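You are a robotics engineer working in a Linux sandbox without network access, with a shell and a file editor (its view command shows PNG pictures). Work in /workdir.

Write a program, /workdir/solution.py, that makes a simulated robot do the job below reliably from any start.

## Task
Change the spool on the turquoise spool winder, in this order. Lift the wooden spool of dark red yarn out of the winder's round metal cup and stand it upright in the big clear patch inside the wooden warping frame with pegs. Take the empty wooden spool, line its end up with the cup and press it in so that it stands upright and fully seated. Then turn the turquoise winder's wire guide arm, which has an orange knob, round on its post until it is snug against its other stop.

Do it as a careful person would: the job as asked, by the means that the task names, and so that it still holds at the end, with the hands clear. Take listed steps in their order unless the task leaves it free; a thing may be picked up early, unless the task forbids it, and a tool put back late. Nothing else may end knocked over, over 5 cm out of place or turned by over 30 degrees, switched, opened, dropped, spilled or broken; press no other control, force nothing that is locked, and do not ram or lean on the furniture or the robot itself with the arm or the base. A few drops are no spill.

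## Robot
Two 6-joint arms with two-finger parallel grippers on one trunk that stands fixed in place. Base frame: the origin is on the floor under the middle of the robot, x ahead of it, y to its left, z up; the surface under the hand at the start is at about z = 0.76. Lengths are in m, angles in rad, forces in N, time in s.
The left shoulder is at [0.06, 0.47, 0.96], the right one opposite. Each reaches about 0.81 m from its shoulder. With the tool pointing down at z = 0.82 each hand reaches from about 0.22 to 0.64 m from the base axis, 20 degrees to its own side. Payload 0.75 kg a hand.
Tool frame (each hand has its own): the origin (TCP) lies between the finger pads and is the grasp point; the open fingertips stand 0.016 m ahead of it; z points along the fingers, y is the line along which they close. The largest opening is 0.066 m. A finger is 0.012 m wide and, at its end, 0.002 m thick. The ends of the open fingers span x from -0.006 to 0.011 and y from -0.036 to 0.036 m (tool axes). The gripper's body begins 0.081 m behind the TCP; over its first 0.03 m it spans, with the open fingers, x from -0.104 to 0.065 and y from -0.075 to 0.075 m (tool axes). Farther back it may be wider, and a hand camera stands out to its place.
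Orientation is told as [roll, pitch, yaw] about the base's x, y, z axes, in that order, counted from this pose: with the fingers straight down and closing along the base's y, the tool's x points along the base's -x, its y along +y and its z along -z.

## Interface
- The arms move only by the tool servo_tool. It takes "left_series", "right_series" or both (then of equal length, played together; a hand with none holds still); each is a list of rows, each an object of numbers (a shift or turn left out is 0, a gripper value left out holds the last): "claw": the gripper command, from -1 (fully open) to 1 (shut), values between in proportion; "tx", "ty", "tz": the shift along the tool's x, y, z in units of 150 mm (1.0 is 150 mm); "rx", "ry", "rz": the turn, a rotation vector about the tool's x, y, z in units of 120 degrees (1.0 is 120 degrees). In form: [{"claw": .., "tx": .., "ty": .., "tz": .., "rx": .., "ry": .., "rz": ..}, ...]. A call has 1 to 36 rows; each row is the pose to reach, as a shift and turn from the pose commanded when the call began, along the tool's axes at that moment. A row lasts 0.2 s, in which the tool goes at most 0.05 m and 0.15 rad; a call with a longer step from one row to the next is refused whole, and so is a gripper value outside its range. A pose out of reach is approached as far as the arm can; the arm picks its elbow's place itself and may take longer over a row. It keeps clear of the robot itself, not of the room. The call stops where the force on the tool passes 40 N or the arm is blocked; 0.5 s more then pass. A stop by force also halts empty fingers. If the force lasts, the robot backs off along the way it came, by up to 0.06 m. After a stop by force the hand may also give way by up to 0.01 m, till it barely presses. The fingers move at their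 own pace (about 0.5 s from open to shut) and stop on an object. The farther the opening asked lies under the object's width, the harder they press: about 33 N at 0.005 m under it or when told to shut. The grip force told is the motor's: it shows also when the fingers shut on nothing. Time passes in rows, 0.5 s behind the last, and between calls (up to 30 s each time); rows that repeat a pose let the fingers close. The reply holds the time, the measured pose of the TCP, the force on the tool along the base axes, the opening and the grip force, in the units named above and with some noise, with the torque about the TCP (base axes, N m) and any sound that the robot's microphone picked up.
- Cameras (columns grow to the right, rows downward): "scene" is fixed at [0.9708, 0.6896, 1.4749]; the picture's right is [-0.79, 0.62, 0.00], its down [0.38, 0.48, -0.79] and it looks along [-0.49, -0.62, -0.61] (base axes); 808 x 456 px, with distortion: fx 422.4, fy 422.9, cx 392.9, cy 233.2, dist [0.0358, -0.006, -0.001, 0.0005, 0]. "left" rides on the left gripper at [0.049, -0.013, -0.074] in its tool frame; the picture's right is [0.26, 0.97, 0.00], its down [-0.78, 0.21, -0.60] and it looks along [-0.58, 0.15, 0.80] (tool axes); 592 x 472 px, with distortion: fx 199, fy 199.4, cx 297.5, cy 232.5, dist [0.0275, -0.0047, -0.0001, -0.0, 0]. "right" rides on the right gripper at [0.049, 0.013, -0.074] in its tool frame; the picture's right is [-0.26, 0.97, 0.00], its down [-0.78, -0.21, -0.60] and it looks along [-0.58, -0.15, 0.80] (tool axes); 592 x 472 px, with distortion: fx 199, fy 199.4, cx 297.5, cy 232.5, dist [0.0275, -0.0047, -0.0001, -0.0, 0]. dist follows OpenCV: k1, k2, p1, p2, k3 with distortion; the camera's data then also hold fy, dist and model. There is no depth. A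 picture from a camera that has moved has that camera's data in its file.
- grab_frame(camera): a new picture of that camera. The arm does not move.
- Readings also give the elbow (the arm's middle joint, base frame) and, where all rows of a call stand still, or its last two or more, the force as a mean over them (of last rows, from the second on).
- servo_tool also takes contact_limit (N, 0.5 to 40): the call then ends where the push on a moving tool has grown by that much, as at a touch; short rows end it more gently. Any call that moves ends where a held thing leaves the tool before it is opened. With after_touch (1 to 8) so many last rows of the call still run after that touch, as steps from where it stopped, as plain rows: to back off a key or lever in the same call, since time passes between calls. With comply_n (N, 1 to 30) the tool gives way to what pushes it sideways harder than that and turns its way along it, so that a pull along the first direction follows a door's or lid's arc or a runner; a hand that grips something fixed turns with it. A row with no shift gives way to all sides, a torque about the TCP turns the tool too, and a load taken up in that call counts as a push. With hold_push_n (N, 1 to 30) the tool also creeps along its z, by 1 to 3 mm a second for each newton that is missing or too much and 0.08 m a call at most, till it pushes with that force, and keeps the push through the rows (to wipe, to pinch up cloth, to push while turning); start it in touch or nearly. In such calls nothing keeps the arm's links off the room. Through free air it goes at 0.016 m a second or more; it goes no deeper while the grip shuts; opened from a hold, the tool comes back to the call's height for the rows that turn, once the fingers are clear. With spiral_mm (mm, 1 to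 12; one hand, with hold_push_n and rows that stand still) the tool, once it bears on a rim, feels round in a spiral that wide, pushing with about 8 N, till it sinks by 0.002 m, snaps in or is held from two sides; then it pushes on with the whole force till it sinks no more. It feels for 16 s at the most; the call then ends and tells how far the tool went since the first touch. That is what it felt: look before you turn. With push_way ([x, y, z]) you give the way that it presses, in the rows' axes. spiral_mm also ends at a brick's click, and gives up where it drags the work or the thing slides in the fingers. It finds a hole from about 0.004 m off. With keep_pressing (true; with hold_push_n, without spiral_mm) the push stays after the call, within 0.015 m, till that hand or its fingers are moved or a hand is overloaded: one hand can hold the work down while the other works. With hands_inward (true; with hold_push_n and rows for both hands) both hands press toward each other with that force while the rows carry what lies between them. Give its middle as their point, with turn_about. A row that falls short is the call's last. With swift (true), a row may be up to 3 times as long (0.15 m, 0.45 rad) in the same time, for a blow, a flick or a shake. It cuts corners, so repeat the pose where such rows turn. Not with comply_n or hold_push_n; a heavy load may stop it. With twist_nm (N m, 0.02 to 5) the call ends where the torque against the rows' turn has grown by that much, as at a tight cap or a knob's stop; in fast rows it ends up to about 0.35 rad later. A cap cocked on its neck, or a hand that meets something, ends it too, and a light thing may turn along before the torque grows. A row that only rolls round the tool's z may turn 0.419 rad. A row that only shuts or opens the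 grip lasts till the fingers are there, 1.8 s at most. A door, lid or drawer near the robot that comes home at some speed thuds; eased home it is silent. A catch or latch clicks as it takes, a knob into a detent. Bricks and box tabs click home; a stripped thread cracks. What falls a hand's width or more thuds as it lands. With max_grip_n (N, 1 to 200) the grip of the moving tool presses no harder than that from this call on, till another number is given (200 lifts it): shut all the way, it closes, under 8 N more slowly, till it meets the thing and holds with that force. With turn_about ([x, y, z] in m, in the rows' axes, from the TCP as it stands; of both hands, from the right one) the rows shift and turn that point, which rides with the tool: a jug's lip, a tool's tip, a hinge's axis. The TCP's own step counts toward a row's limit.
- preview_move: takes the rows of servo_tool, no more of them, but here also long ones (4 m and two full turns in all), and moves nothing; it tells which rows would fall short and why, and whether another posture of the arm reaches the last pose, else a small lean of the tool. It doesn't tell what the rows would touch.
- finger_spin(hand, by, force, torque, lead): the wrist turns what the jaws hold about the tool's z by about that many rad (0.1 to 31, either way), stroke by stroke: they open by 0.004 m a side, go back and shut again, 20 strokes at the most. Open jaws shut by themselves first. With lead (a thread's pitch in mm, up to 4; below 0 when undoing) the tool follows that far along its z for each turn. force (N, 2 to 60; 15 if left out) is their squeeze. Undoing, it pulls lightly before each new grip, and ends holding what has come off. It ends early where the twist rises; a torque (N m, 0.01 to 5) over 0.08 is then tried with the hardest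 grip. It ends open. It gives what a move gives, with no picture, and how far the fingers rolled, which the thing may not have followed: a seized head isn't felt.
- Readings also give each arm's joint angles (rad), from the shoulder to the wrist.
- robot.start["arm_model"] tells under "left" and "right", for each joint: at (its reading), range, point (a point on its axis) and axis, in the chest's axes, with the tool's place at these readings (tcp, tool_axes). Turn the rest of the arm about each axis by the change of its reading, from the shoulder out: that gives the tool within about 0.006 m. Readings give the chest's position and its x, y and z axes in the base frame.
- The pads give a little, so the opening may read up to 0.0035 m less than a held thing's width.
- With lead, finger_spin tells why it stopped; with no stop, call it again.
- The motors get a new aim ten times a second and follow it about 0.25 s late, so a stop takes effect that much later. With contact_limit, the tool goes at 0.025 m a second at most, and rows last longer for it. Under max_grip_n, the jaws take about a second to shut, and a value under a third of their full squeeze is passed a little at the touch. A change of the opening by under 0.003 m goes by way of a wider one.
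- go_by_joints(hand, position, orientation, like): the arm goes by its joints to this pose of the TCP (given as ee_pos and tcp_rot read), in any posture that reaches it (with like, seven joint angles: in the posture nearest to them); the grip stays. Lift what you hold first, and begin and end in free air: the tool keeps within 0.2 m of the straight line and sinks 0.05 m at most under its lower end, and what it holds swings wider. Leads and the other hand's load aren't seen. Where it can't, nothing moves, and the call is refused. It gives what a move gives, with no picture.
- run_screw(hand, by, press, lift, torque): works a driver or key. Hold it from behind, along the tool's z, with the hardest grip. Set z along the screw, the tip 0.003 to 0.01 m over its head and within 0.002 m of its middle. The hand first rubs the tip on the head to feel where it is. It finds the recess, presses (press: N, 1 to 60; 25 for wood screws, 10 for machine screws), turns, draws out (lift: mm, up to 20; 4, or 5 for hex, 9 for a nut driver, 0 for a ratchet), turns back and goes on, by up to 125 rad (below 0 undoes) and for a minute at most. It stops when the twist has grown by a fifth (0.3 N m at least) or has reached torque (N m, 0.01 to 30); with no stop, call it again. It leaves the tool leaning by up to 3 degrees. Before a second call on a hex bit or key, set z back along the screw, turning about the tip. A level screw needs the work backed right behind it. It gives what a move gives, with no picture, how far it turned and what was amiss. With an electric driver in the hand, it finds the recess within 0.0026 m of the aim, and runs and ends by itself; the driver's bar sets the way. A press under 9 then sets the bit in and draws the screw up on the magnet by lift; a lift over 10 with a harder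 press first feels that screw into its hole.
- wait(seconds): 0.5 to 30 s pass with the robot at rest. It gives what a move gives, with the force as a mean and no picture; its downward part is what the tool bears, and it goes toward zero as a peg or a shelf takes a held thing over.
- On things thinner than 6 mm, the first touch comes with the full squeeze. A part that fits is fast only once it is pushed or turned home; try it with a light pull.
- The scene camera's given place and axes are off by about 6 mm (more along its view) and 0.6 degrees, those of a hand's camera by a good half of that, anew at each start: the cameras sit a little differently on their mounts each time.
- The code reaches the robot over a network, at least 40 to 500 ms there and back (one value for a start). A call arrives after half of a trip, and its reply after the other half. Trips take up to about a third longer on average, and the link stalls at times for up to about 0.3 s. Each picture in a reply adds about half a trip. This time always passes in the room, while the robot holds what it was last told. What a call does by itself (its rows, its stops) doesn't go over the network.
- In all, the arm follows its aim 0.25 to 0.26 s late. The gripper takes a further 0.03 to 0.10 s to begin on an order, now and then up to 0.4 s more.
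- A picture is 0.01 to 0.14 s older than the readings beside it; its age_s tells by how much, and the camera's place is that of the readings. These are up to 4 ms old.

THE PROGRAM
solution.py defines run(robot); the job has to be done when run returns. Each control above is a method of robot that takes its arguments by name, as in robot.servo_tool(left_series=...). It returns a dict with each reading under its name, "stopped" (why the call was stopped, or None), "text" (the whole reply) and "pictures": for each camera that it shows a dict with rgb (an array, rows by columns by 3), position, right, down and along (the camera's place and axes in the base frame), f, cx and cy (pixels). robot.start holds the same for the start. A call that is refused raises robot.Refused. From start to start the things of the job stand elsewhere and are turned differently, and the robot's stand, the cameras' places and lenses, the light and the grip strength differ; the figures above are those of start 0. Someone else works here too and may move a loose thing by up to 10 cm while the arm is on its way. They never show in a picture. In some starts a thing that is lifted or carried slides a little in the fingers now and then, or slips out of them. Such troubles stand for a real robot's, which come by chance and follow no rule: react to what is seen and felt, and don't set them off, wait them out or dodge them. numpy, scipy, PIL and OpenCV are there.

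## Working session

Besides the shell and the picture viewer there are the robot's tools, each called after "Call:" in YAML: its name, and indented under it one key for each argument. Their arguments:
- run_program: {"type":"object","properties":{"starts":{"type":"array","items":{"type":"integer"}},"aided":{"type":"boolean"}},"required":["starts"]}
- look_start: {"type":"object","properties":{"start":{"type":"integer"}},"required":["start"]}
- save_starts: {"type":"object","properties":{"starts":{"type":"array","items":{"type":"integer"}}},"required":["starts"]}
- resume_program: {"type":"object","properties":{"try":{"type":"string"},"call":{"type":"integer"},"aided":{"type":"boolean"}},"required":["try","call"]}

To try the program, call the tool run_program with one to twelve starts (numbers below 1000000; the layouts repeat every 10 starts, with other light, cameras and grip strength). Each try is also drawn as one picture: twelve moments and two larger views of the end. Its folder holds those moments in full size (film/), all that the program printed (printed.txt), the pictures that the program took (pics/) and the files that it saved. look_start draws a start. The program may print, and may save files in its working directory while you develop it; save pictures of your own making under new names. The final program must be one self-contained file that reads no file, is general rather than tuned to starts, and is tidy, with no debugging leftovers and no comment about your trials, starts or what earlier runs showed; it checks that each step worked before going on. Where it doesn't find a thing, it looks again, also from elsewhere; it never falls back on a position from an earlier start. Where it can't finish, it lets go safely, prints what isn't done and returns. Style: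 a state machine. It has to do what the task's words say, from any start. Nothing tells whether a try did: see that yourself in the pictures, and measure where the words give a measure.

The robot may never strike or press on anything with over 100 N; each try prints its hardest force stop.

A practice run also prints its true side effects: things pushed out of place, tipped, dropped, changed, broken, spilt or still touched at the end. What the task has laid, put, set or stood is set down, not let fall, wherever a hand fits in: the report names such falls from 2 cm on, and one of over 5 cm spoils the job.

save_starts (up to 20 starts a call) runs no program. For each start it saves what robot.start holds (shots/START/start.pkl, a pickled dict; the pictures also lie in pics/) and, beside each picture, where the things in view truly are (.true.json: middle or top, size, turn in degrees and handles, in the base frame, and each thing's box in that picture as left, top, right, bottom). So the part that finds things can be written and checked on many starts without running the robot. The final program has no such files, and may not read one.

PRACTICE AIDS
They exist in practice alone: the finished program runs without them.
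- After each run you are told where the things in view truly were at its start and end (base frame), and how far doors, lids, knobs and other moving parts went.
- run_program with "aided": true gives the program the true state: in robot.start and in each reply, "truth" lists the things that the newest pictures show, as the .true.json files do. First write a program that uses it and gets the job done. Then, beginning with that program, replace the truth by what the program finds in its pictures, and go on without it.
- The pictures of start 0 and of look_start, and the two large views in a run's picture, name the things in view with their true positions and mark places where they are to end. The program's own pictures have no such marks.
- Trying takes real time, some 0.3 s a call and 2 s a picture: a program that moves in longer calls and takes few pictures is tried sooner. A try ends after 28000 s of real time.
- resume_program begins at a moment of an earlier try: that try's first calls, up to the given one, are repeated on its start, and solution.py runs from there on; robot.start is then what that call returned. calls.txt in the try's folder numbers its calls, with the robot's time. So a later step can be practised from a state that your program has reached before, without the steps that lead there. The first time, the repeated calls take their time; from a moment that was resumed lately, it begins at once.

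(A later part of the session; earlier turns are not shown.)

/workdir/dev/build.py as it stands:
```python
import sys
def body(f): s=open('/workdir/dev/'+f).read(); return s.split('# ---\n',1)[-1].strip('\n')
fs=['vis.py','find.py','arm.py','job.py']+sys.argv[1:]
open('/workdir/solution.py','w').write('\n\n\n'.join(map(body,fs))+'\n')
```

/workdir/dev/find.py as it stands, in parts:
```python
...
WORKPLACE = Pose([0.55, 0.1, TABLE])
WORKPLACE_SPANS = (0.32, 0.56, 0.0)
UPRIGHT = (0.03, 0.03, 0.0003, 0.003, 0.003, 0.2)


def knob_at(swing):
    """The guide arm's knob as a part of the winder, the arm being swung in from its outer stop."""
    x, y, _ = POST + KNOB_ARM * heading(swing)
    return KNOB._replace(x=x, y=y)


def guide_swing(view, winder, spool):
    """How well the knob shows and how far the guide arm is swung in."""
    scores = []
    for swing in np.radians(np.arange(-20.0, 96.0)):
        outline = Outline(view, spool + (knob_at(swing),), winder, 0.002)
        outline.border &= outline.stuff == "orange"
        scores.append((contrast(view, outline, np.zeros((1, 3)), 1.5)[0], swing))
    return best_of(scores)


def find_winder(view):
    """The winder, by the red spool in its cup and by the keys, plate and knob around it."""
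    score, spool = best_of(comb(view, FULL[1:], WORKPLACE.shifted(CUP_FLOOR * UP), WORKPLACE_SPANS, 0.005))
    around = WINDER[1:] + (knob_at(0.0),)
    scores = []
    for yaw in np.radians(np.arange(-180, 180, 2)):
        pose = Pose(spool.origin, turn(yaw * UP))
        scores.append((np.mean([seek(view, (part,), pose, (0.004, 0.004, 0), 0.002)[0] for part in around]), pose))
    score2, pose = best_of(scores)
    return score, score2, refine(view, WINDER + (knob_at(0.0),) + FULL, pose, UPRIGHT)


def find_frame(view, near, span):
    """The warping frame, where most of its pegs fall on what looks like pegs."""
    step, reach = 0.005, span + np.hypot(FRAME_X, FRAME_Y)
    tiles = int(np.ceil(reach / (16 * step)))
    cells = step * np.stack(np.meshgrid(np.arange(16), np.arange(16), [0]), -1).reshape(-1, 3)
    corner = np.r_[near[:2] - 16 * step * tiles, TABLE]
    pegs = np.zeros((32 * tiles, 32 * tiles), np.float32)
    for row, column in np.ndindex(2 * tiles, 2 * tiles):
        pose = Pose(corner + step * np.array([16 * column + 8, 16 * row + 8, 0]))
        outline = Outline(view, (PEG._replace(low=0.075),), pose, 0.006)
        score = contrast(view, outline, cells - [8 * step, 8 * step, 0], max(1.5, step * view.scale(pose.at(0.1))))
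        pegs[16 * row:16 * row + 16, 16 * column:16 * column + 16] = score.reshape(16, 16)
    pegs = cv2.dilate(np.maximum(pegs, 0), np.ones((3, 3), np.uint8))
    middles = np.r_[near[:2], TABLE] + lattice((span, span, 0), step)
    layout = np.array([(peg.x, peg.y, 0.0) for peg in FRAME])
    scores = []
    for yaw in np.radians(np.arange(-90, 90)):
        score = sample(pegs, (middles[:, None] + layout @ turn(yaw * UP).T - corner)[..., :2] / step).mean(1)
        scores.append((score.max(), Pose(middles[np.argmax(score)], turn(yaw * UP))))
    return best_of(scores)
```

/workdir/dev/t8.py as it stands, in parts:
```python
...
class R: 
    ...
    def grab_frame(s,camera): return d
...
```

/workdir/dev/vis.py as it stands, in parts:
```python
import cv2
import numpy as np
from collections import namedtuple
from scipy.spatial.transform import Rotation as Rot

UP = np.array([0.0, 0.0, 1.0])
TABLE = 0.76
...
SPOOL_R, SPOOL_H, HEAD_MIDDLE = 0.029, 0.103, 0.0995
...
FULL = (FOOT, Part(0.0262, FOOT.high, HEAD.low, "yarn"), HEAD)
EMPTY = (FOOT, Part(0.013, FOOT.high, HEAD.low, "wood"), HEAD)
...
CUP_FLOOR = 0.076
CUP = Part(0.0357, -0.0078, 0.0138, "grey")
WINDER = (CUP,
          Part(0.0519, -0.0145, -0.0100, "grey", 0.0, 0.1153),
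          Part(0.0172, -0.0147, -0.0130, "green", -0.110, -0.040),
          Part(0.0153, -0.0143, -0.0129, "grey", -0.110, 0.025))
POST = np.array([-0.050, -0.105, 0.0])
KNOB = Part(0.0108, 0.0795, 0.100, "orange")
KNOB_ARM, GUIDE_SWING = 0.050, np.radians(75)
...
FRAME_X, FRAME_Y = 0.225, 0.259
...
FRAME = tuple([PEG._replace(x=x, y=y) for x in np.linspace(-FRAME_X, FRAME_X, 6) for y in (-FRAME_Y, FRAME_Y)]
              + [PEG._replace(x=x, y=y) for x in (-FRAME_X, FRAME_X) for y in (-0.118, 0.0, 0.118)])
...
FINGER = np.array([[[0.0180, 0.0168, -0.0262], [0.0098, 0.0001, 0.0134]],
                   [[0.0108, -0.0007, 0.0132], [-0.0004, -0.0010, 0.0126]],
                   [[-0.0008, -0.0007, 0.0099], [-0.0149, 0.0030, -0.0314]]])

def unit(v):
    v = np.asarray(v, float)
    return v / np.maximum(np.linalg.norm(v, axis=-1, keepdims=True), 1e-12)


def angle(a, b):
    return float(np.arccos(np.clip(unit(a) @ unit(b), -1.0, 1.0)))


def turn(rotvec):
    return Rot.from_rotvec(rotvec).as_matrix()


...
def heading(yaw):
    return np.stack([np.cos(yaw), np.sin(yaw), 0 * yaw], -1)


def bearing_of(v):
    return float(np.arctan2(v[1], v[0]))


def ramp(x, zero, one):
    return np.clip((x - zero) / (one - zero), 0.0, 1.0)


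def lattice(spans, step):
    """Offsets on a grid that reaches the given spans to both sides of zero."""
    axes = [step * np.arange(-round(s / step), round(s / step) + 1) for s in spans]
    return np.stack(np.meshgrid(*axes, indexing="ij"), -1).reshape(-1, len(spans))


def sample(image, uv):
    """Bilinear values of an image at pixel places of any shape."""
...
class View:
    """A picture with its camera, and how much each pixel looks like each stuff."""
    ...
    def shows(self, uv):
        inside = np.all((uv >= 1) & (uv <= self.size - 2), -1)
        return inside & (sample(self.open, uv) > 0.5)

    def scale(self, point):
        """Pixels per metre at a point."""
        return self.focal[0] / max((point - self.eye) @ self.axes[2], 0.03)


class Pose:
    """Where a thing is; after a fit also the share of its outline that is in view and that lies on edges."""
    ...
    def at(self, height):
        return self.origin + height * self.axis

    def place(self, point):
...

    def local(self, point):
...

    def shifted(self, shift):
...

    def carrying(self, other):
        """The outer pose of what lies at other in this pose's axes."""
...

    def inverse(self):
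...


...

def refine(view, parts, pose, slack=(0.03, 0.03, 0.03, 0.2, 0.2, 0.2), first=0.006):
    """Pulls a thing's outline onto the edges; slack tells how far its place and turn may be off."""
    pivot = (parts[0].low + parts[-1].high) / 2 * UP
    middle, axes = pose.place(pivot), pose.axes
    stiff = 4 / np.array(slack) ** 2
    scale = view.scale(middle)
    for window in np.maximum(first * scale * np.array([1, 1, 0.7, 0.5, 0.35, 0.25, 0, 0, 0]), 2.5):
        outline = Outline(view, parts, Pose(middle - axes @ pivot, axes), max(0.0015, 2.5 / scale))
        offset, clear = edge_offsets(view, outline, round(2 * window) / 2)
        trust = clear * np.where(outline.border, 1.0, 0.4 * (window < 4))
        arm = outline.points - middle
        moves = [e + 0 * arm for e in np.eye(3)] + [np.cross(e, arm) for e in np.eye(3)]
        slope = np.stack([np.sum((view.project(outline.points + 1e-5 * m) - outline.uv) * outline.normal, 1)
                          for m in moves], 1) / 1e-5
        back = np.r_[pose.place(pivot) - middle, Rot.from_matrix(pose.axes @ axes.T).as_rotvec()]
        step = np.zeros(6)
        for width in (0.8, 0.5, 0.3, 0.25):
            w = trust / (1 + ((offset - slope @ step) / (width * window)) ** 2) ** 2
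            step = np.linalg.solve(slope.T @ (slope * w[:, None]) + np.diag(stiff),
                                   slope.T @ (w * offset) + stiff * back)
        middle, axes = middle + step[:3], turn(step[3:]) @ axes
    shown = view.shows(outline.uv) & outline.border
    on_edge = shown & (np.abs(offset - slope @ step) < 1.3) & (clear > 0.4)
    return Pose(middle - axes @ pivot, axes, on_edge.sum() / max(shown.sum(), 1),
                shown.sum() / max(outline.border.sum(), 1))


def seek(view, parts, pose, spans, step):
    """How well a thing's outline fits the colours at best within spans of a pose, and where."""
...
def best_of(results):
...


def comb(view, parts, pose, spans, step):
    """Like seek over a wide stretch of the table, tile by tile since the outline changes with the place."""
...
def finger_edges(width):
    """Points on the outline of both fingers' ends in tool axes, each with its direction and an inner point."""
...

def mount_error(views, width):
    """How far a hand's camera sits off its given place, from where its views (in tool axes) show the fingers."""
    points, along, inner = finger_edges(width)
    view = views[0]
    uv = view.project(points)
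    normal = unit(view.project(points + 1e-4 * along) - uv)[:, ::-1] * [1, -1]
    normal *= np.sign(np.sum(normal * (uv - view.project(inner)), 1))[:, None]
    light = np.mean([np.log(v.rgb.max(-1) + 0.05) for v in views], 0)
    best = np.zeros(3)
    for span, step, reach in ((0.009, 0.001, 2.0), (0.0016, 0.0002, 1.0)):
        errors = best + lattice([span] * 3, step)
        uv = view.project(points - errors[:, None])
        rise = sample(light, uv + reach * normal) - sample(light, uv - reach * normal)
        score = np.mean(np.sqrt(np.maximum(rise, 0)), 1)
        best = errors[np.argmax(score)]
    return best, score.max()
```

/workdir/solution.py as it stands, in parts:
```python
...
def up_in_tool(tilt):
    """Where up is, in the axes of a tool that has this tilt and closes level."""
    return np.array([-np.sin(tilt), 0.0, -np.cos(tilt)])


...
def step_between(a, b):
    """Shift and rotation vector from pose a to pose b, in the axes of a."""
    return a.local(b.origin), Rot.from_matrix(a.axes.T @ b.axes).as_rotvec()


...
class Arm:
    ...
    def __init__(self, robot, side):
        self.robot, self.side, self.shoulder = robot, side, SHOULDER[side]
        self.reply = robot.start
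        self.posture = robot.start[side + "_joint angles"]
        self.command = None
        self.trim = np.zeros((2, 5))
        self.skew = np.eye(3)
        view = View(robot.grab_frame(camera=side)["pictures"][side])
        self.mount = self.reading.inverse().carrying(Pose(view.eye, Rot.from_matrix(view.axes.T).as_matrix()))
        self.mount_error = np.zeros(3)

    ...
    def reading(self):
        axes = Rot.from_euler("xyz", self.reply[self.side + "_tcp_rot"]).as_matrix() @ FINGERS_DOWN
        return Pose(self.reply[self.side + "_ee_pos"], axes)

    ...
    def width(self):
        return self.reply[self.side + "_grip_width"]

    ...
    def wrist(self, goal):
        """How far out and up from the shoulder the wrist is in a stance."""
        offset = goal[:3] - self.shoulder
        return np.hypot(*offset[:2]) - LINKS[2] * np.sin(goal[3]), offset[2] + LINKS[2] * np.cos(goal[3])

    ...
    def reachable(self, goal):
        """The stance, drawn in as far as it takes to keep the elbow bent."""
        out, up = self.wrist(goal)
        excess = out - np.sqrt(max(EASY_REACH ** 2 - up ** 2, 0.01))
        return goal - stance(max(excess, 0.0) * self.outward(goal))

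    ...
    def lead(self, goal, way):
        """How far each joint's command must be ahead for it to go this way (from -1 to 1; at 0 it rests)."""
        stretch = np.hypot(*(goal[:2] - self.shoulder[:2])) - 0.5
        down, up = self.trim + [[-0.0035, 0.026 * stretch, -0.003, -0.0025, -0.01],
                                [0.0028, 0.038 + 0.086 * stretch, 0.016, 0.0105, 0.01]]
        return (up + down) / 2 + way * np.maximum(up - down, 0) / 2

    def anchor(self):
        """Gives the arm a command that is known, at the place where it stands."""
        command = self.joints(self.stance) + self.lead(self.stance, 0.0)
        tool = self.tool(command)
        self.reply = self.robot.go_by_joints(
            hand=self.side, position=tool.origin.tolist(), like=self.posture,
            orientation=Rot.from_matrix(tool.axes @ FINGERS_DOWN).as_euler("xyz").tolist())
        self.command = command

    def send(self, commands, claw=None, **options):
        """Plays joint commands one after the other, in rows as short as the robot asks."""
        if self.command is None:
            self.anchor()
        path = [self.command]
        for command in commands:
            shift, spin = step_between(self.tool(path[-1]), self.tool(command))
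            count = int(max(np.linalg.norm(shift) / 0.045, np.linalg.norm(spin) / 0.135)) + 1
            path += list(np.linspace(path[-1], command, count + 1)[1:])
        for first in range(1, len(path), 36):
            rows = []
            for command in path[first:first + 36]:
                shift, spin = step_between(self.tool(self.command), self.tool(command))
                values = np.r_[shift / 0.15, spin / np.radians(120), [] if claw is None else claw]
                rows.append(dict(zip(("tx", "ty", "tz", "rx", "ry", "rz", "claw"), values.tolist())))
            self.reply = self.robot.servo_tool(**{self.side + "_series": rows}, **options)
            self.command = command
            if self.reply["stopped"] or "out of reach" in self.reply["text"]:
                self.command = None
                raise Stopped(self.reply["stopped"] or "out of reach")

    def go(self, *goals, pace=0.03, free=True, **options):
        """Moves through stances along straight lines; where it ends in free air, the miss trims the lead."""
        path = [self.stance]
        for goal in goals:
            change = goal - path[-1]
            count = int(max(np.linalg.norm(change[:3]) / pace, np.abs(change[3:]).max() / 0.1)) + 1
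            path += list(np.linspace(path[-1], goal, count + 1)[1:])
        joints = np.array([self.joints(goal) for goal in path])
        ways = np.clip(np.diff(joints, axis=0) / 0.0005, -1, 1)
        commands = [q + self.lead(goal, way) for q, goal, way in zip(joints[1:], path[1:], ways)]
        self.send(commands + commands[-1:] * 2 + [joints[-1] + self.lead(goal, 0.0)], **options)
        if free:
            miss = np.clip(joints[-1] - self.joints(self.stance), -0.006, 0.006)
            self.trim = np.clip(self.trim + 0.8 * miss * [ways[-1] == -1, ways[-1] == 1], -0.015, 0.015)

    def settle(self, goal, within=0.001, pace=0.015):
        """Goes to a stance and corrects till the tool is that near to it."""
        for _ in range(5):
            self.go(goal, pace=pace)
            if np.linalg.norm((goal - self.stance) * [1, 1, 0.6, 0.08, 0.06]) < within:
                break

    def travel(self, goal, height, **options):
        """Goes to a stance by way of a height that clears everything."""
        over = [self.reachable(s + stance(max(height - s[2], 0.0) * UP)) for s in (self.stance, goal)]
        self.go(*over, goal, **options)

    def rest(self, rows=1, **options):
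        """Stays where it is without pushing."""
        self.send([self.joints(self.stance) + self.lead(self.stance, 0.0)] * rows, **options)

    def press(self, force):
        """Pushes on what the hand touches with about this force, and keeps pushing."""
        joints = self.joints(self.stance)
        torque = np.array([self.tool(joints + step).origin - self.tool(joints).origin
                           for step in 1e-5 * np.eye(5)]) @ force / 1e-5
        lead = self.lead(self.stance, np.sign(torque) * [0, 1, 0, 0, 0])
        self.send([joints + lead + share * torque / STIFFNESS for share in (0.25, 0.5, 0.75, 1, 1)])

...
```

```bash
cd /workdir/dev; python3 - <<'E'
s=open('vis.py').read()
s=s.replace('''import cv2
import numpy as np
from collections import namedtuple
from scipy.spatial.transform import Rotation as Rot
''','''"""Changes the spool on the turquoise winder: red spool into the frame, empty spool into the cup, guide arm in."""
from collections import Counter, namedtuple

import cv2
import numpy as np
from scipy.optimize import least_squares
from scipy.spatial.transform import Rotation as Rot
''')
s=s.replace('''    def scale(self, point):''','''    def hide(self, points):
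        """Leaves out the part of the picture that these points span."""
        hull = cv2.convexHull(np.clip(self.project(points), -3000, 3000).astype(np.int32))
        cv2.fillConvexPoly(self.open, hull, 0)
        cv2.polylines(self.open, [hull], True, 0, 5)

    def scale(self, point):''')
a=s.index('def mount_error')
s=s[:a]+'''def mount_error(views, tool, width):
    """How far a hand's camera sits off its place, from the fingers in its views; tool goes with the first."""
    points, along, inner = finger_edges(width)

    def project(places):
        return views[0].project(tool.place(places))

    uv = project(points)
    normal = unit(project(points + 1e-4 * along) - uv)[:, ::-1] * [1, -1]
    normal *= np.sign(np.sum(normal * (uv - project(inner)), 1))[:, None]
    light = np.mean([np.log(view.rgb.max(-1) + 0.05) for view in views], 0)
    best = np.zeros(3)
    for span, step, reach in ((0.009, 0.001, 2.0), (0.0016, 0.0002, 1.0)):
        errors = best + lattice([span] * 3, step)
        uv = project(points - errors[:, None])
        rise = sample(light, uv + reach * normal) - sample(light, uv - reach * normal)
        best = errors[np.argmax(np.mean(np.sqrt(np.maximum(rise, 0)), 1))]
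    return best
'''
s=s.replace('slack=(0.03, 0.03, 0.03, 0.2, 0.2, 0.2), first=0.006):','slack=FREE, first=0.006):')
s=s.replace('''

def unit(v):''','''
# How far a fit may shift and turn a thing, along and about the base axes.
FREE = (0.03, 0.03, 0.03, 0.2, 0.2, 0.2)
UPRIGHT = (0.03, 0.03, 0.03, 0.003, 0.003, 0.2)
STANDING = (0.03, 0.03, 0.0003, 0.003, 0.003, 0.2)


def unit(v):''',1)
open('vis.py','w').write(s)

s=open('find.py').read()
s=s.replace('UPRIGHT = (0.03, 0.03, 0.0003, 0.003, 0.003, 0.2)\n','''GOOD_MATCH = 0.5


def locate(view, parts, guess, span, slack=FREE):
    """A thing within span of a guess, or None if its outline isn't there."""
    if span < 0.05:
        leads = [seek(view, parts, guess, (span, span, min(span, 0.016)), span / 7)]
    else:
        leads = sorted(comb(view, parts, guess, (span, span, 0.0), 0.005), key=lambda lead: -lead[0])[:4]
    match, fit = best_of((fit.match, fit) for fit in (refine(view, parts, pose, slack) for _, pose in leads)
                         if fit.seen > 0.25)
    return fit if match > GOOD_MATCH else None
''').replace('pose, UPRIGHT)','pose, STANDING)')
s=s.replace('''    score2, pose = best_of(scores)
    return score, score2, refine(view, WINDER + (knob_at(0.0),) + FULL, pose, STANDING)''','''    score, pose = best_of(scores)
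    return refine(view, winder_with(FULL), pose, STANDING) if score > 0.3 else None''')
s=s.replace('''    around = WINDER[1:] + (knob_at(0.0),)
''','''    if score < 0.35:
        return None
    around = winder_with(())[1:]
''')
s=s.replace('''def guide_swing(''','''def winder_with(spool, swing=0.0):
    return WINDER + (knob_at(swing),) + spool


def guide_swing(''')
s=s.replace('PEG._replace(low=0.075)','PEG').replace('''Pose(middles[np.argmax(score)], turn(yaw * UP))))
    return best_of(scores)''','''Pose(middles[np.argmax(score)], turn(yaw * UP))))
    score, pose = best_of(scores)
    return pose if score > 0.2 else None


def frame_corners(frame):
    return [frame.place([x * (FRAME_X - 0.134), y * (FRAME_Y - 0.139), 0.0]) for x in (-1, 1) for y in (-1, 1)]


def clutter(views, spot):
    """How much the room over a spot looks like white yarn cones in all views at once, from 0 to 1."""
    points = spot + 0.05 * UP + lattice((0.06, 0.07, 0.04), 0.01)
    white = []
    for view in views:
        light, uv = cv2.erode(view.rgb.min(-1), np.ones((3, 3), np.uint8)), view.project(points)
        level = ramp(sample(light, uv) / np.percentile(light, 97), 0.3, 0.7)
        white.append(np.where(view.shows(uv), level, 1.0))
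    return float(np.mean(np.min(white, 0)))''')
open('find.py','w').write(s)
E
cat > arm.py <<'E'
from vis import *
# ---
# A stance is a hand's place, its tilt from straight down away from the shoulder, and its roll, all as read.
# It needs five joints only: waist, shoulder, elbow, wrist and roll. The forearm stays untwisted.
SHOULDER = {"left": np.array([0.06, 0.47, 0.96]), "right": np.array([0.06, -0.47, 0.96])}
LINKS = np.array([0.3059, 0.3000, 0.1997])
EASY_REACH = 0.576
STIFFNESS = np.array([43.0, 230.0, 230.0, 37.0, 10.0])
FINGERS_DOWN = np.diag([-1.0, 1.0, -1.0])
OPENING = 0.066
OPEN, SHUT = -1.0, 1.0


class Trouble(Exception):
    """A step hasn't worked."""


def stance(point, tilt=0.0, roll=0.0):
    return np.r_[point, tilt, roll]


def up_in_tool(tilt):
    """Where up is, in the axes of a tool that has this tilt and closes level."""
    return np.array([-np.sin(tilt), 0.0, -np.cos(tilt)])


def claw_for(width):
    return 1 - 2 * width / OPENING


def step_between(a, b):
    """Shift and rotation vector from pose a to pose b, in the axes of a."""
    return a.local(b.origin), Rot.from_matrix(a.axes.T @ b.axes).as_rotvec()


def camera_of(view):
    return Pose(view.eye, Rot.from_matrix(view.axes.T).as_matrix())


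class Arm:
    """One arm with its camera. It leads its soft joints by their sag and friction, and learns their offsets."""

    def __init__(self, robot, side):
        self.robot, self.side, self.shoulder = robot, side, SHOULDER[side]
        self.reply = robot.start
        self.command = None
        self.trim = np.zeros((2, 5))
        self.offsets = np.zeros(6)
        picture = robot.start["pictures"].get(side) or robot.grab_frame(camera=side)["pictures"][side]
        self.given_mount = self.mount = self.reading.inverse().carrying(camera_of(View(picture)))

    @property
    def reading(self):
        axes = Rot.from_euler("xyz", self.reply[self.side + "_tcp_rot"]).as_matrix() @ FINGERS_DOWN
        return Pose(self.reply[self.side + "_ee_pos"], axes)

    @property
    def stance(self):
        return self.stance_of(self.reading)

    @property
    def pose(self):
        return self.truly(self.reading)

    @property
    def width(self):
        return self.reply[self.side + "_grip_width"]

    def outward(self, point):
        return heading(bearing_of(point[:3] - self.shoulder))

    def stance_of(self, read):
        axes = turn(-bearing_of(read.origin - self.shoulder) * UP) @ read.axes
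        return stance(read.origin, np.arctan2(axes[0, 2], -axes[2, 2]), np.arctan2(axes[1, 0], axes[1, 1]))

    def wrist(self, goal):
        """How far out and up from the shoulder the wrist is in a stance."""
        offset = goal[:3] - self.shoulder
        return np.hypot(*offset[:2]) - LINKS[2] * np.sin(goal[3]), offset[2] + LINKS[2] * np.cos(goal[3])

    def joints(self, goal):
        (out, up), (upper, fore, _) = self.wrist(goal), LINKS
        bend = np.arccos(np.clip((out ** 2 + up ** 2 - upper ** 2 - fore ** 2) / (2 * upper * fore), -0.97, 0.97))
        lift = np.arctan2(up, out) + np.arctan2(fore * np.sin(bend), upper + fore * np.cos(bend))
        return np.array([bearing_of(goal[:3] - self.shoulder), lift, -bend, goal[3] - np.pi / 2 - lift + bend, goal[4]])

    def tool(self, joints, twist=0.0):
        origin, axes = self.shoulder, turn(joints[0] * UP)
        for length, bend, spin in zip(LINKS, joints[1:4], (0.0, twist, joints[4])):
            axes = axes @ turn([0, -bend, 0]) @ turn([spin, 0, 0])
            origin = origin + length * axes[:, 0]
        return Pose(origin, axes @ turn([0, np.pi / 2, 0]))

    def error(self, goal):
        """Where the joints' offsets put the tool in a stance, in the axes of the tool as read."""
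        joints = self.joints(goal)
        return self.tool(joints).inverse().carrying(self.tool(joints + self.offsets[:5], self.offsets[5]))

    def truly(self, read):
        return read.carrying(self.error(self.stance_of(read)))

    def reachable(self, goal):
        """The stance, drawn in as far as it takes to keep the elbow bent."""
        out, up = self.wrist(goal)
        excess = out - np.sqrt(max(EASY_REACH ** 2 - up ** 2, 0.01))
        return goal - stance(max(excess, 0.0) * self.outward(goal))

    def bringing(self, point, tilt, roll, inner=np.zeros(3)):
        """The stance with this tilt and roll that truly brings an inner point of the tool to a point."""
        goal = stance(point, tilt, roll)
        for _ in range(5):
            goal[:3] = point - self.tool(self.joints(goal)).axes @ self.error(goal).place(inner)
        return goal

    def putting(self, point, up, inner, flattest=np.pi):
        """Like bringing, with the tool's direction up upright as far as the reach and the flattest tilt allow."""
        goal = stance(point, np.arccos(-up[2]))
        for _ in range(3):
            x, y, z = self.error(goal).axes @ up
            goal = self.bringing(point, min(np.arccos(-z), flattest), np.arctan2(y, -x), inner)
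        for tilt in goal[3] + np.radians(np.arange(0.5, 15.0, 0.5)):
            if np.hypot(*self.wrist(goal)) < EASY_REACH:
                return goal
            goal = self.bringing(point, tilt, goal[4], inner)
        raise Trouble("the place is out of reach")

    def lead(self, goal, way):
        """How far each joint's command must be ahead for it to go this way (from -1 to 1; at 0 it rests)."""
        stretch = np.hypot(*(goal[:2] - self.shoulder[:2])) - 0.5
        sag = np.array([0.0, 0.019 + 0.056 * stretch, 0.0075, 0.003, 0.0])
        friction = np.array([0.0026, 0.0185 + 0.029 * stretch, 0.007, 0.005, 0.008])
        down, up = self.trim
        return sag + (up + down) / 2 + way * np.maximum(friction + (up - down) / 2, 0)

    def anchor(self):
        """Gives the arm a command that is known, at the place where it stands."""
        command = self.joints(self.stance) + self.lead(self.stance, 0.0)
        tool, like = self.tool(command), list(self.reply[self.side + "_joint angles"])
        like[4] = 0.0
        self.reply = self.robot.go_by_joints(
            hand=self.side, position=tool.origin.tolist(), like=like,
            orientation=Rot.from_matrix(tool.axes @ FINGERS_DOWN).as_euler("xyz").tolist())
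        if self.reply["stopped"]:
            raise Trouble(self.reply["stopped"])
        self.command = command

    def send(self, commands, claw=None, **options):
        """Plays joint commands one after the other, in rows as short as the robot asks."""
        if self.command is None:
            self.anchor()
        path = [self.command]
        for command in commands:
            shift, spin = step_between(self.tool(path[-1]), self.tool(command))
            count = int(max(np.linalg.norm(shift) / 0.045, np.linalg.norm(spin) / 0.135)) + 1
            path += list(np.linspace(path[-1], command, count + 1)[1:])
        for first in range(1, len(path), 36):
            rows = []
            for command in path[first:first + 36]:
                shift, spin = step_between(self.tool(self.command), self.tool(command))
                values = np.r_[shift / 0.15, spin / np.radians(120), [] if claw is None else claw]
                rows.append(dict(zip(("tx", "ty", "tz", "rx", "ry", "rz", "claw"), values.tolist())))
            self.reply = self.robot.servo_tool(**{self.side + "_series": rows}, **options)
            self.command = command
            if self.reply["stopped"] or "out of reach" in self.reply["text"]:
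                self.command = None
                raise Trouble(self.reply["stopped"] or "the arm fell short")

    def go(self, *goals, pace=0.03, free=True, **options):
        """Moves through stances along straight lines; where it ends in free air, the miss trims the lead."""
        path = [self.stance]
        for goal in goals:
            change = goal - path[-1]
            count = int(max(np.linalg.norm(change[:3]) / pace, np.abs(change[3:]).max() / 0.1)) + 1
            path += list(np.linspace(path[-1], goal, count + 1)[1:])
        path[-1:] = [path[-2] + share * (goal - path[-2]) for share in (0.4, 0.7, 0.9, 1.0)]
        joints = np.array([self.joints(goal) for goal in path])
        moves = np.diff(joints, axis=0)
        moves[-4:] = moves[-4:].sum(0)
        ways = np.clip(moves / 0.001, -1, 1)
        commands = [q + self.lead(goal, way) for q, goal, way in zip(joints[1:], path[1:], ways)]
        self.send(commands + [commands[-1], joints[-1] + self.lead(goal, 0.0)], **options)
        if free:
            miss = np.clip(joints[-1] - self.joints(self.stance), -0.008, 0.008)
            self.trim = np.clip(self.trim + 0.25 * miss * [ways[-1] == -1, ways[-1] == 1], -0.015, 0.015)

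    def settle(self, goal, within=0.0015, pace=0.015):
        """Goes to a stance and corrects till the tool is that near to it."""
        for _ in range(6):
            self.go(goal, pace=pace)
            if np.linalg.norm((goal - self.stance) * [1, 1, 0.5, 0.08, 0.06]) < within:
                break

    def travel(self, goal, height, **options):
        """Goes to a stance by way of a height that clears everything."""
        over = [self.reachable(end + stance(max(height - end[2], 0.0) * UP)) for end in (self.stance, goal)]
        self.go(*over, goal, **options)

    def rest(self, rows=1, **options):
        """Stays where it is without pushing."""
        self.send([self.joints(self.stance) + self.lead(self.stance, 0.0)] * rows, **options)

    def press(self, force):
        """Pushes on what the hand touches with about this force, and keeps pushing."""
        joints = self.joints(self.stance)
        torque = np.array([self.tool(joints + step).origin - self.tool(joints).origin
                           for step in 1e-5 * np.eye(5)]) @ force / 1e-5
        lead = self.lead(self.stance, np.sign(torque) * [0, 1, 0, 0, 0])
        self.send([joints + lead + share * torque / STIFFNESS for share in (0.25, 0.5, 0.75, 1, 1)])

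    def look(self, fingers_hide=True):
        """A picture of this hand's camera, placed by the true tool pose."""
        view = View(self.robot.grab_frame(camera=self.side)["pictures"][self.side])
        view.read = camera_of(view).carrying(self.given_mount.inverse())
        view.tool = self.truly(view.read)
        camera = view.tool.carrying(self.mount)
        view.eye, view.axes = camera.origin, camera.axes.T
        corners = np.r_[FINGER.reshape(-1, 3), [[-0.022, 0.005, -0.06], [0.022, 0.025, -0.045], [0.0, 0.03, -0.06]]]
        for side in (-1, 1) if fingers_hide else ():
            view.hide(view.tool.place((corners + [0, self.width / 2, 0]) * [1, side, 1]))
        return view

    def calibrate(self, sightings, height):
        """Learns the camera's place and the joints' offsets from views of one upright thing with its fits.

        Gives the thing's pose, whose height is known, and how far off it the worst fit still lies."""
        views = [view for view, _ in sightings]
        eye = self.mount.origin + mount_error(views, views[0].tool, self.width)
        seen = [camera_of(view).inverse().carrying(fit) for view, fit in sightings]
        spread = np.r_[np.radians([0.01, 1.0, 1.0, 3.0, 4.0, 4.0, 0.3, 0.3, 0.3]), 0.1, 0.1, 0.3]
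        first = sightings[0][1]

        def adopt(unknowns):
            self.offsets, spin, (x, y, yaw) = np.split(unknowns * spread, (6, 9))
            self.mount = Pose(eye, turn(spin) @ self.given_mount.axes)
            thing = Pose(np.r_[first.origin[:2] + (x, y), height], turn((bearing_of(first.axes[:, 0]) + yaw) * UP))
            misses = [np.r_[step_between(thing, self.truly(view.read).carrying(self.mount).carrying(fit))]
                      for view, fit in zip(views, seen)]
            return thing, np.array(misses) * [1, 1, 1, 0.2, 0.2, 0.2]

        best = least_squares(lambda unknowns: np.r_[adopt(unknowns)[1].ravel() / 0.0008, unknowns], np.zeros(12))
        thing, misses = adopt(best.x)
        return thing, np.abs(misses).max()
E
cat > job.py <<'E'
from find import *
from arm import *
# ---
GRASP_TILT, FLATTEST_OVER_PEGS = np.radians(50), np.radians(54)
PINCH = np.array([0.001, 0.0, -0.004])
HIGH = TABLE + 0.275
MOST_VISITS = 12


class Job:
    """The state machine. Each state does one step, checks it and returns the next state."""

    def __init__(self, robot):
        self.robot, self.left, self.right = robot, Arm(robot, "left"), Arm(robot, "right")
        self.todo = ["stand the red spool in the frame", "seat the empty spool in the cup", "swing the guide arm in"]
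        self.scene = self.winder = self.frame = self.patch = None
        self.parts, self.spool, self.hold = FULL, None, None
        self.pressed = self.swung = False

    # Looking around

    def park(self, arm):
        goal = stance([0.29, 1.1 * arm.shoulder[1], 1.1])
        if np.linalg.norm(arm.stance - goal) > 0.05:
            arm.travel(goal, HIGH)

    def overview(self):
        return View(self.robot.grab_frame(camera="scene")["pictures"]["scene"])

    def views(self):
        """Pictures of the table from one place after another."""
        yield self.overview()
        self.park(self.left)
        yield self.overview()
        for reach, tilt in ((0.33, 0.0), (0.50, 0.3), (0.22, -0.3)):
            for yaw in (-0.1, -0.6, -1.1):
                self.left.travel(stance(self.left.shoulder + reach * heading(yaw) + 0.12 * UP, tilt), HIGH)
                yield self.left.look()

    def search(self, what, find):
        for view in self.views():
            if found := find(view):
                return view, found
        raise Trouble(f"{what} is nowhere to be seen")

    def study_winder(self, arm, spool):
        """Calibrates an arm on the winder, seen from several stances; gives the winder's pose."""
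        parts, guess, sightings = winder_with(spool), self.winder, []
        out = arm.outward(guess.origin)
        for back, height, tilt, roll in ((0.12, 0.18, 25, 0), (0.13, 0.15, 45, 20), (0.15, 0.17, 10, -20),
                                         (0.11, 0.15, 40, -25), (0.09, 0.16, 30, 25), (0.17, 0.15, 35, 0)):
            goal = stance(self.winder.at(height) - back * out, np.radians(tilt), np.radians(roll))
            arm.travel(arm.reachable(goal), 0.0 if sightings else HIGH, claw=OPEN)
            view = arm.look()
            skews = lattice((0.08, 0.08), 0.08) if not sightings else lattice((0.0, 0.0), 1.0)
            leads = [seek(view, parts, Pose(guess.origin, turn(twist * out + roll * view.tool.axis) @ guess.axes),
                          (0.02, 0.02, 0.01) if sightings else (0.055, 0.055, 0.02), 0.005) for twist, roll in skews]
            fits = [refine(view, parts, refine(view, parts, pose, first=0.009)) for _, pose in leads]
            match, fit = best_of((fit.match, fit) for fit in fits if fit.seen > 0.4)
            if match > GOOD_MATCH:
                sightings.append((view, fit))
                guess = fit
            if len(sightings) == 3:
                winder, miss = arm.calibrate(sightings, TABLE + CUP_FLOOR)
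                if miss < 0.005:
                    return winder
                break
        raise Trouble(f"the {arm.side} camera doesn't show the winder clearly")

    # Handling a spool

    def gripping(self):
        return self.hold is not None and 0.045 < self.left.width < 0.062

    def check_hold(self):
        """Makes sure that the spool is still in the fingers, and sees how it lies there."""
        if not self.gripping():
            raise Trouble("the spool isn't in the fingers")
        view = self.left.look(fingers_hide=False)
        fit = locate(view, self.parts, view.tool.carrying(self.hold), 0.012)
        if not fit:
            raise Trouble("the spool doesn't show in the fingers")
        fit = refine(view, self.parts, fit, first=0.003)
        self.hold = view.tool.inverse().carrying(fit)
        rim = heading(np.linspace(0, 2 * np.pi, 24))
        for part in self.parts:
            view.hide(fit.place(np.r_[part.radius * rim + part.low * UP, part.radius * rim + part.high * UP]))
        return view

    def foot(self):
        return self.left.pose.carrying(self.hold).origin

    def foot_at(self, point, flattest=np.pi):
        return self.left.putting(point, self.hold.axis, self.hold.origin, flattest)

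    def near_head(self, back, height, tilt):
        """A stance of the left hand before and over the head of the standing spool."""
        point = self.spool.at(HEAD_MIDDLE) - back * self.left.outward(self.spool.origin) + height * UP
        return self.left.putting(point, up_in_tool(tilt), PINCH)

    def lower(self, goal, depth):
        """Goes down from a stance in short steps till something bears the spool; tells whether something did."""
        for drop in np.arange(0.005, depth, 0.005):
            step = goal - stance(drop * UP)
            self.left.go(step, free=False)
            if not self.gripping():
                raise Trouble("the spool isn't in the fingers")
            if self.left.stance[2] - step[2] > 0.0055:
                return True
        return False

    def let_go(self):
        """Opens the left hand and takes it straight up."""
        self.spool, self.hold = Pose(self.foot()), None
        self.left.rest()
        self.left.rest(4, claw=OPEN)
        self.left.go(self.left.reachable(self.left.stance + stance(0.07 * UP)), pace=0.012)

    # States

    def survey(self):
        self.park(self.right)
        _, self.winder = self.search("the winder", find_winder)
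        self.scene, self.frame = self.search("the warping frame", lambda view: find_frame(view, [0.8, 0.2], 0.3))
        near = self.study_winder(self.left, FULL)
        self.frame = self.frame.shifted((near.origin - self.winder.origin) * [1, 1, 0])
        self.winder = self.spool = near
        return self.find_patch

    def find_patch(self):
        arm, views = self.left, [self.scene]
        nearest = min(frame_corners(self.frame), key=lambda corner: np.linalg.norm(corner - arm.shoulder))
        for back, side, tilt in ((0.19, -0.03, 0.4), (0.23, 0.05, 0.3), (0.24, -0.10, 0.6)):
            out = arm.outward(nearest)
            arm.travel(arm.reachable(stance(nearest + 0.3 * UP - back * out + side * np.cross(UP, out), tilt)), HIGH)
            view = arm.look()
            views.append(view)
            pegs = sorted(FRAME, key=lambda peg: np.linalg.norm(self.frame.place([peg.x, peg.y, 0]) - view.eye))[:7]
            if fit := locate(view, pegs, self.frame, 0.035, STANDING):
                corners = frame_corners(fit)
                crowded = [clutter(views, corner) for corner in corners]
                print("  # clutter", np.array(crowded) * 100)
                if min(crowded) < 0.5 * max(crowded):
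                    self.frame, self.patch = fit, np.r_[corners[np.argmin(crowded)][:2], TABLE]
                    return self.find_spool
        raise Trouble("no clear patch shows in the frame")

    def find_spool(self):
        """Sees where the spool in question is, and picks the step that it needs."""
        arm = self.left
        if self.spool is None:
            _, self.spool = self.search("the spool", lambda view: find_standing(view, self.parts))
        point = self.spool.origin + 0.2 * UP - 0.09 * arm.outward(self.spool.origin)
        goal = arm.reachable(arm.bringing(point, np.radians(30), 0.0))
        arm.travel(goal, HIGH if np.linalg.norm((goal - arm.stance)[:2]) > 0.13 else 0.0, claw=OPEN)
        view = arm.look()
        self.spool = locate(view, self.parts, self.spool, 0.025) or locate(view, self.parts, self.spool, 0.15)
        if not self.spool:
            raise Trouble("the spool isn't where it was")
        upright = angle(self.spool.axis, UP) < np.radians(6)
        if self.parts is FULL and upright and np.linalg.norm(self.spool.origin - self.patch) < 0.03:
            self.todo.pop(0)
            self.parts, self.spool = EMPTY, None
            return self.find_spool
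        if self.parts is EMPTY and upright and self.pressed:
            if np.all(np.abs(self.winder.local(self.spool.at(SPOOL_H / 2)) - SPOOL_H / 2 * UP) < 0.006):
                self.todo.pop(0)
                return self.reach_guide
        return self.take_spool

    def take_spool(self):
        arm, self.pressed = self.left, False
        for back, height, tilt, span in ((0.022, 0.05, GRASP_TILT - 0.12, 0.015), (0.0, 0.0, GRASP_TILT, 0.008)):
            arm.settle(self.near_head(back, height, tilt), 0.003)
            fit = locate(arm.look(), self.parts, self.spool, span)
            if not fit:
                raise Trouble("the spool isn't where it was")
            self.spool = fit
        goal = self.near_head(0.0, 0.0, GRASP_TILT)
        if np.linalg.norm((goal - arm.stance)[:3]) > 0.0015:
            arm.settle(goal)
        self.hold = arm.pose.inverse().carrying(self.spool)
        arm.rest(4, claw=SHUT)
        self.check_hold()
        arm.go(arm.stance + stance(0.028 * UP), pace=0.006)
        return self.stand_spool if self.parts is FULL else self.seat_spool

    def stand_spool(self):
        arm, out = self.left, self.left.outward(self.patch)

        def over(height, back=0.0):
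            return self.foot_at(self.patch + height * UP - back * out, FLATTEST_OVER_PEGS)

        self.check_hold()
        arm.travel(over(0.175, 0.08), HIGH, pace=0.025)
        self.check_hold()
        arm.go(over(0.07), over(0.035), pace=0.015)
        self.check_hold()
        arm.settle(over(0.015), 0.003)
        if not self.lower(over(0.015), 0.04):
            raise Trouble("the spool doesn't touch the table")
        self.let_go()
        return self.find_spool

    def seat_spool(self):
        arm, out = self.left, self.left.outward(self.winder.origin)
        self.check_hold()
        arm.travel(self.foot_at(self.winder.at(0.055) - 0.06 * out + 0.06 * np.cross(out, UP)), HIGH - 0.03, pace=0.025)
        fit = locate(self.check_hold(), winder_with(()), self.winder, 0.012, UPRIGHT)
        if fit:
            print("  # CUP", (fit.at(0.01) - self.winder.at(0.01)) @ turn(bearing_of(out) * UP) * 1e3, fit.match)
        spots = self.winder.origin + lattice((0.008, 0.008, 0.0), 0.0005)
        chance = np.exp(-np.linalg.norm(spots - self.winder.origin, axis=1) / 0.0015)
        arm.go(self.foot_at(self.winder.at(0.04)), pace=0.015)
        for _ in range(25):
            self.check_hold()
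            over = self.foot_at(spots[np.argmax(chance)] + (CUP.high + 0.007) * UP)
            arm.settle(over, 0.0012)
            self.lower(over, 0.04)
            print("  # TAP", (self.foot() - self.winder.origin) @ turn(bearing_of(out) * UP) * 1e3)
            if self.winder.local(self.foot())[2] < CUP.high / 2:
                arm.press(-10 * UP)
                self.pressed = True
                self.let_go()
                return self.find_spool
            chance *= 1 - 0.95 * np.exp(-(np.linalg.norm((spots - self.foot())[:, :2], axis=1) / 0.002) ** 4)
            arm.go(arm.stance + stance(0.006 * UP))
        raise Trouble("the spool doesn't go into the cup")

    def reach_guide(self):
        self.park(self.left)
        self.winder = self.study_winder(self.right, EMPTY)
        return self.swing_guide

    def swing_guide(self):
        arm = self.right

        def at_knob(swing, height=0.0):
            point = self.winder.place(POST + KNOB_ARM * heading(swing) + (0.094 + height) * UP)
            roll = bearing_of(point - arm.shoulder) - bearing_of(self.winder.axes[:, 0]) - GUIDE_SWING / 2
            return arm.bringing(point, 0.0, (roll + np.pi / 2) % np.pi - np.pi / 2 + GUIDE_SWING / 2 - swing)

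        arm.travel(at_knob(0.0, 0.06) - stance(0.03 * self.winder.axes[:, 0]), TABLE + 0.23, claw=OPEN)
        view = arm.look()
        self.winder = locate(view, WINDER + EMPTY, self.winder, 0.012, (0.03, 0.03, 0.03, 0.003, 0.003, 0.003)) or self.winder
        score, swing = guide_swing(view, self.winder, EMPTY)
        print("  # GUIDE", score, np.degrees(swing))
        if score < 0.2:
            raise Trouble("the knob doesn't show")
        if self.swung and swing > GUIDE_SWING - np.radians(5):
            self.todo.pop(0)
            return self.finish
        arm.go(at_knob(swing, 0.035), claw=claw_for(0.045))
        arm.settle(at_knob(swing), 0.002)
        arm.rest(8, claw=SHUT, max_grip_n=12)
        if abs(arm.width - 2 * KNOB.radius) > 0.005:
            raise Trouble("the knob isn't in the fingers")
        step = np.radians(4)
        arm.go(*map(at_knob, np.linspace(swing, max(swing, GUIDE_SWING - 2 * step), 14)[1:]), free=False)
        for swing in GUIDE_SWING + step * np.arange(-1, 4):
            heard = "click" in str(arm.reply.get("heard"))
            arm.go(at_knob(swing), free=False)
            if heard or np.linalg.norm((arm.stance - at_knob(swing))[:2]) > 0.005:
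                break
        self.swung = True
        arm.rest(4, claw=claw_for(0.04))
        arm.go(arm.stance + stance(0.06 * UP), pace=0.012)
        return self.swing_guide

    def regroup(self):
        """After trouble: goes on from what the hands hold and what is known."""
        if self.gripping():
            return self.stand_spool if self.parts is FULL else self.seat_spool
        if self.hold:
            self.let_go()
        for arm in (self.left, self.right):
            if arm.stance[2] < TABLE + 0.22:
                arm.rest(4, claw=OPEN)
                arm.go(arm.reachable(arm.stance + stance(0.07 * UP)), pace=0.012)
        return self.survey if self.patch is None else self.find_spool if len(self.todo) > 1 else self.reach_guide

    def give_up(self):
        return self.finish

    def finish(self):
        self.park(self.right)
        self.park(self.left)


def find_standing(view, parts):
    leads = comb(view, parts, WORKPLACE, WORKPLACE_SPANS, 0.005)
    fits = [refine(view, parts, pose, STANDING) for score, pose in leads if score > 0.4]
    match, fit = best_of((fit.match, fit) for fit in fits if fit.seen > 0.6)
    return fit if match > 0.72 else None


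def run(robot):
    job, visits = Job(robot), Counter()
    state = job.survey
    while state:
        visits[state] += 1
        if visits[job.regroup] > 4 and not visits[job.give_up]:
            state = job.give_up
            continue
        try:
            state = state()
        except (Trouble, robot.Refused) as trouble:
            print(f"{state.__name__}: {trouble}")
            state = None if visits[job.finish] else job.regroup
    print("Not done: " + "; ".join(job.todo) if job.todo else "Done.")
E
cat > dbg.py <<'E'
# ---
import pickle as _pk, sys as _sys, io as _io, time as _time
_LOG=[]; _N=[0]; _T={}; _EV=[]
np.set_printoptions(precision=1,suppress=True,linewidth=200)
_send=Arm.send
def _line(self,what):
    r=self.reply; h=self.side
    extra={a:b for a,b in r.items() if not a.startswith(('left_','right_','chest','left joints','right joints')) and a not in ('text','pictures','truth','clock','stopped')}
    tr=''
    for t in r.get('truth',[]):
        if 'centre' in t: _T[t['name']]=t
        if t['name'] in ('full spool','empty spool') and h=='left' and np.linalg.norm(self.pose.origin-t['centre'])<0.3: tr+=' %s%s/%s'%(t['name'][0],np.round(np.array(t['centre'])*1e3).astype(int),t['tilt'])
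        if t['name'].endswith('guide arm') and h=='right': tr+=' g%s'%t['now']
    g=getattr(self,'_goal',None); self._goal=None; k=np.array([1e3,1e3,1e3,57.3,57.3])
    print('  #',h[0],what,'t%.1f'%r['clock'],self.stance*k,'' if g is None else 'miss %s'%((self.stance-g)*k)[:3],'F',np.array(r[h+'_wrist_force']).round().astype(int),'w%.1f/%.0f'%(self.width*1e3,r[h+'_gripper_force']),r['stopped'] or '',extra or '',tr)
def _dsend(self,*a,**k):
    try: return _send(self,*a,**k)
    finally: _line(self,_sys._getframe(1).f_code.co_name)
Arm.send=_dsend
_go=Arm.go
def _dgo(self,*g,**k):
    self._goal=g[-1]; return _go(self,*g,**k)
Arm.go=_dgo
_vinit=View.__init__
def _dinit(self,p):
    _vinit(self,p); self.pic=p; _N[0]+=1; self.n=_N[0]; self.truth=dict(_T)
View.__init__=_dinit
_refine=refine; _S=['']
def refine(view,parts,pose,*a,**k):
    f=_refine(view,parts,pose,*a,**k); t=getattr(view,'tool',None)
    _LOG.append(dict(n=view.n,state=_S[0],truth=view.truth,pic=view.pic,eye=view.eye,axes=view.axes,open=np.packbits(view.open>0),tool=t and (t.origin,t.axes),read=t and (view.read.origin,view.read.axes),parts=[tuple(p) for p in parts],prior=(pose.origin,pose.axes),fit=(f.origin,f.axes,f.match,f.seen)))
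    print('  # fit',len(_LOG)-1,'v%d'%view.n,len(parts),parts[min(1,len(parts)-1)].stuff,f.origin*1e3,np.degrees(Rot.from_matrix(f.axes).as_rotvec() if len(parts)>3 else f.axis),'m%.2f s%.2f'%(f.match,f.seen))
    return f
_cal=Arm.calibrate
def _dcal(self,s,h):
    p,m=_cal(self,s,h); print('  # CAL',self.side,np.degrees(self.offsets),'mount',(self.mount.origin-self.given_mount.origin)*1e3,'->',p.origin*1e3,'yaw %.1f miss %.1f'%(np.degrees(bearing_of(p.axes[:,0])),m*1e3),' '.join('%.2f'%f.match for _,f in s)); return p,m
Arm.calibrate=_dcal
_ch=Job.check_hold
def _dch(self,*a):
    v=_ch(self,*a); print('  # HOLD',self.hold.at(HEAD_MIDDLE)*1e3,'tilt %.1f side %.1f m%.2f'%(np.degrees(np.arctan2(-self.hold.axis[0],-self.hold.axis[2])),np.degrees(self.hold.axis[1]),self.hold.match)); return v
Job.check_hold=_dch
def _wrap(n):
    f=getattr(Job,n)
    def g(self):
        _S[0]=n; print('  # STATE',n,'cpu %.0f'%_time.process_time()); return f(self)
    g.__name__=n; setattr(Job,n,g)
_ns=list(vars(Job))
for _n in _ns[_ns.index('survey'):]:
    if not _n.startswith('_'): _wrap(_n)
_run=run
def run(robot):
    real=_sys.stdout; buf=_sys.stdout=_io.StringIO()
    try: _run(robot)
    finally:
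        _sys.stdout=real; import re
        open('trace.txt','w').write(re.sub(r'\[ ','[',re.sub(' +',' ',buf.getvalue().replace('  # ','')))); _pk.dump(_LOG,open('log.pkl','wb'))
        print('\n'.join(l for l in buf.getvalue().splitlines() if not l.startswith('  #')))
E
python3 build.py dbg.py; python3 -c "import ast;ast.parse(open('/workdir/solution.py').read())"; df -h /workdir | tail -1
```

```text
/dev/vda        252G  1.7G   80G   3% /
```

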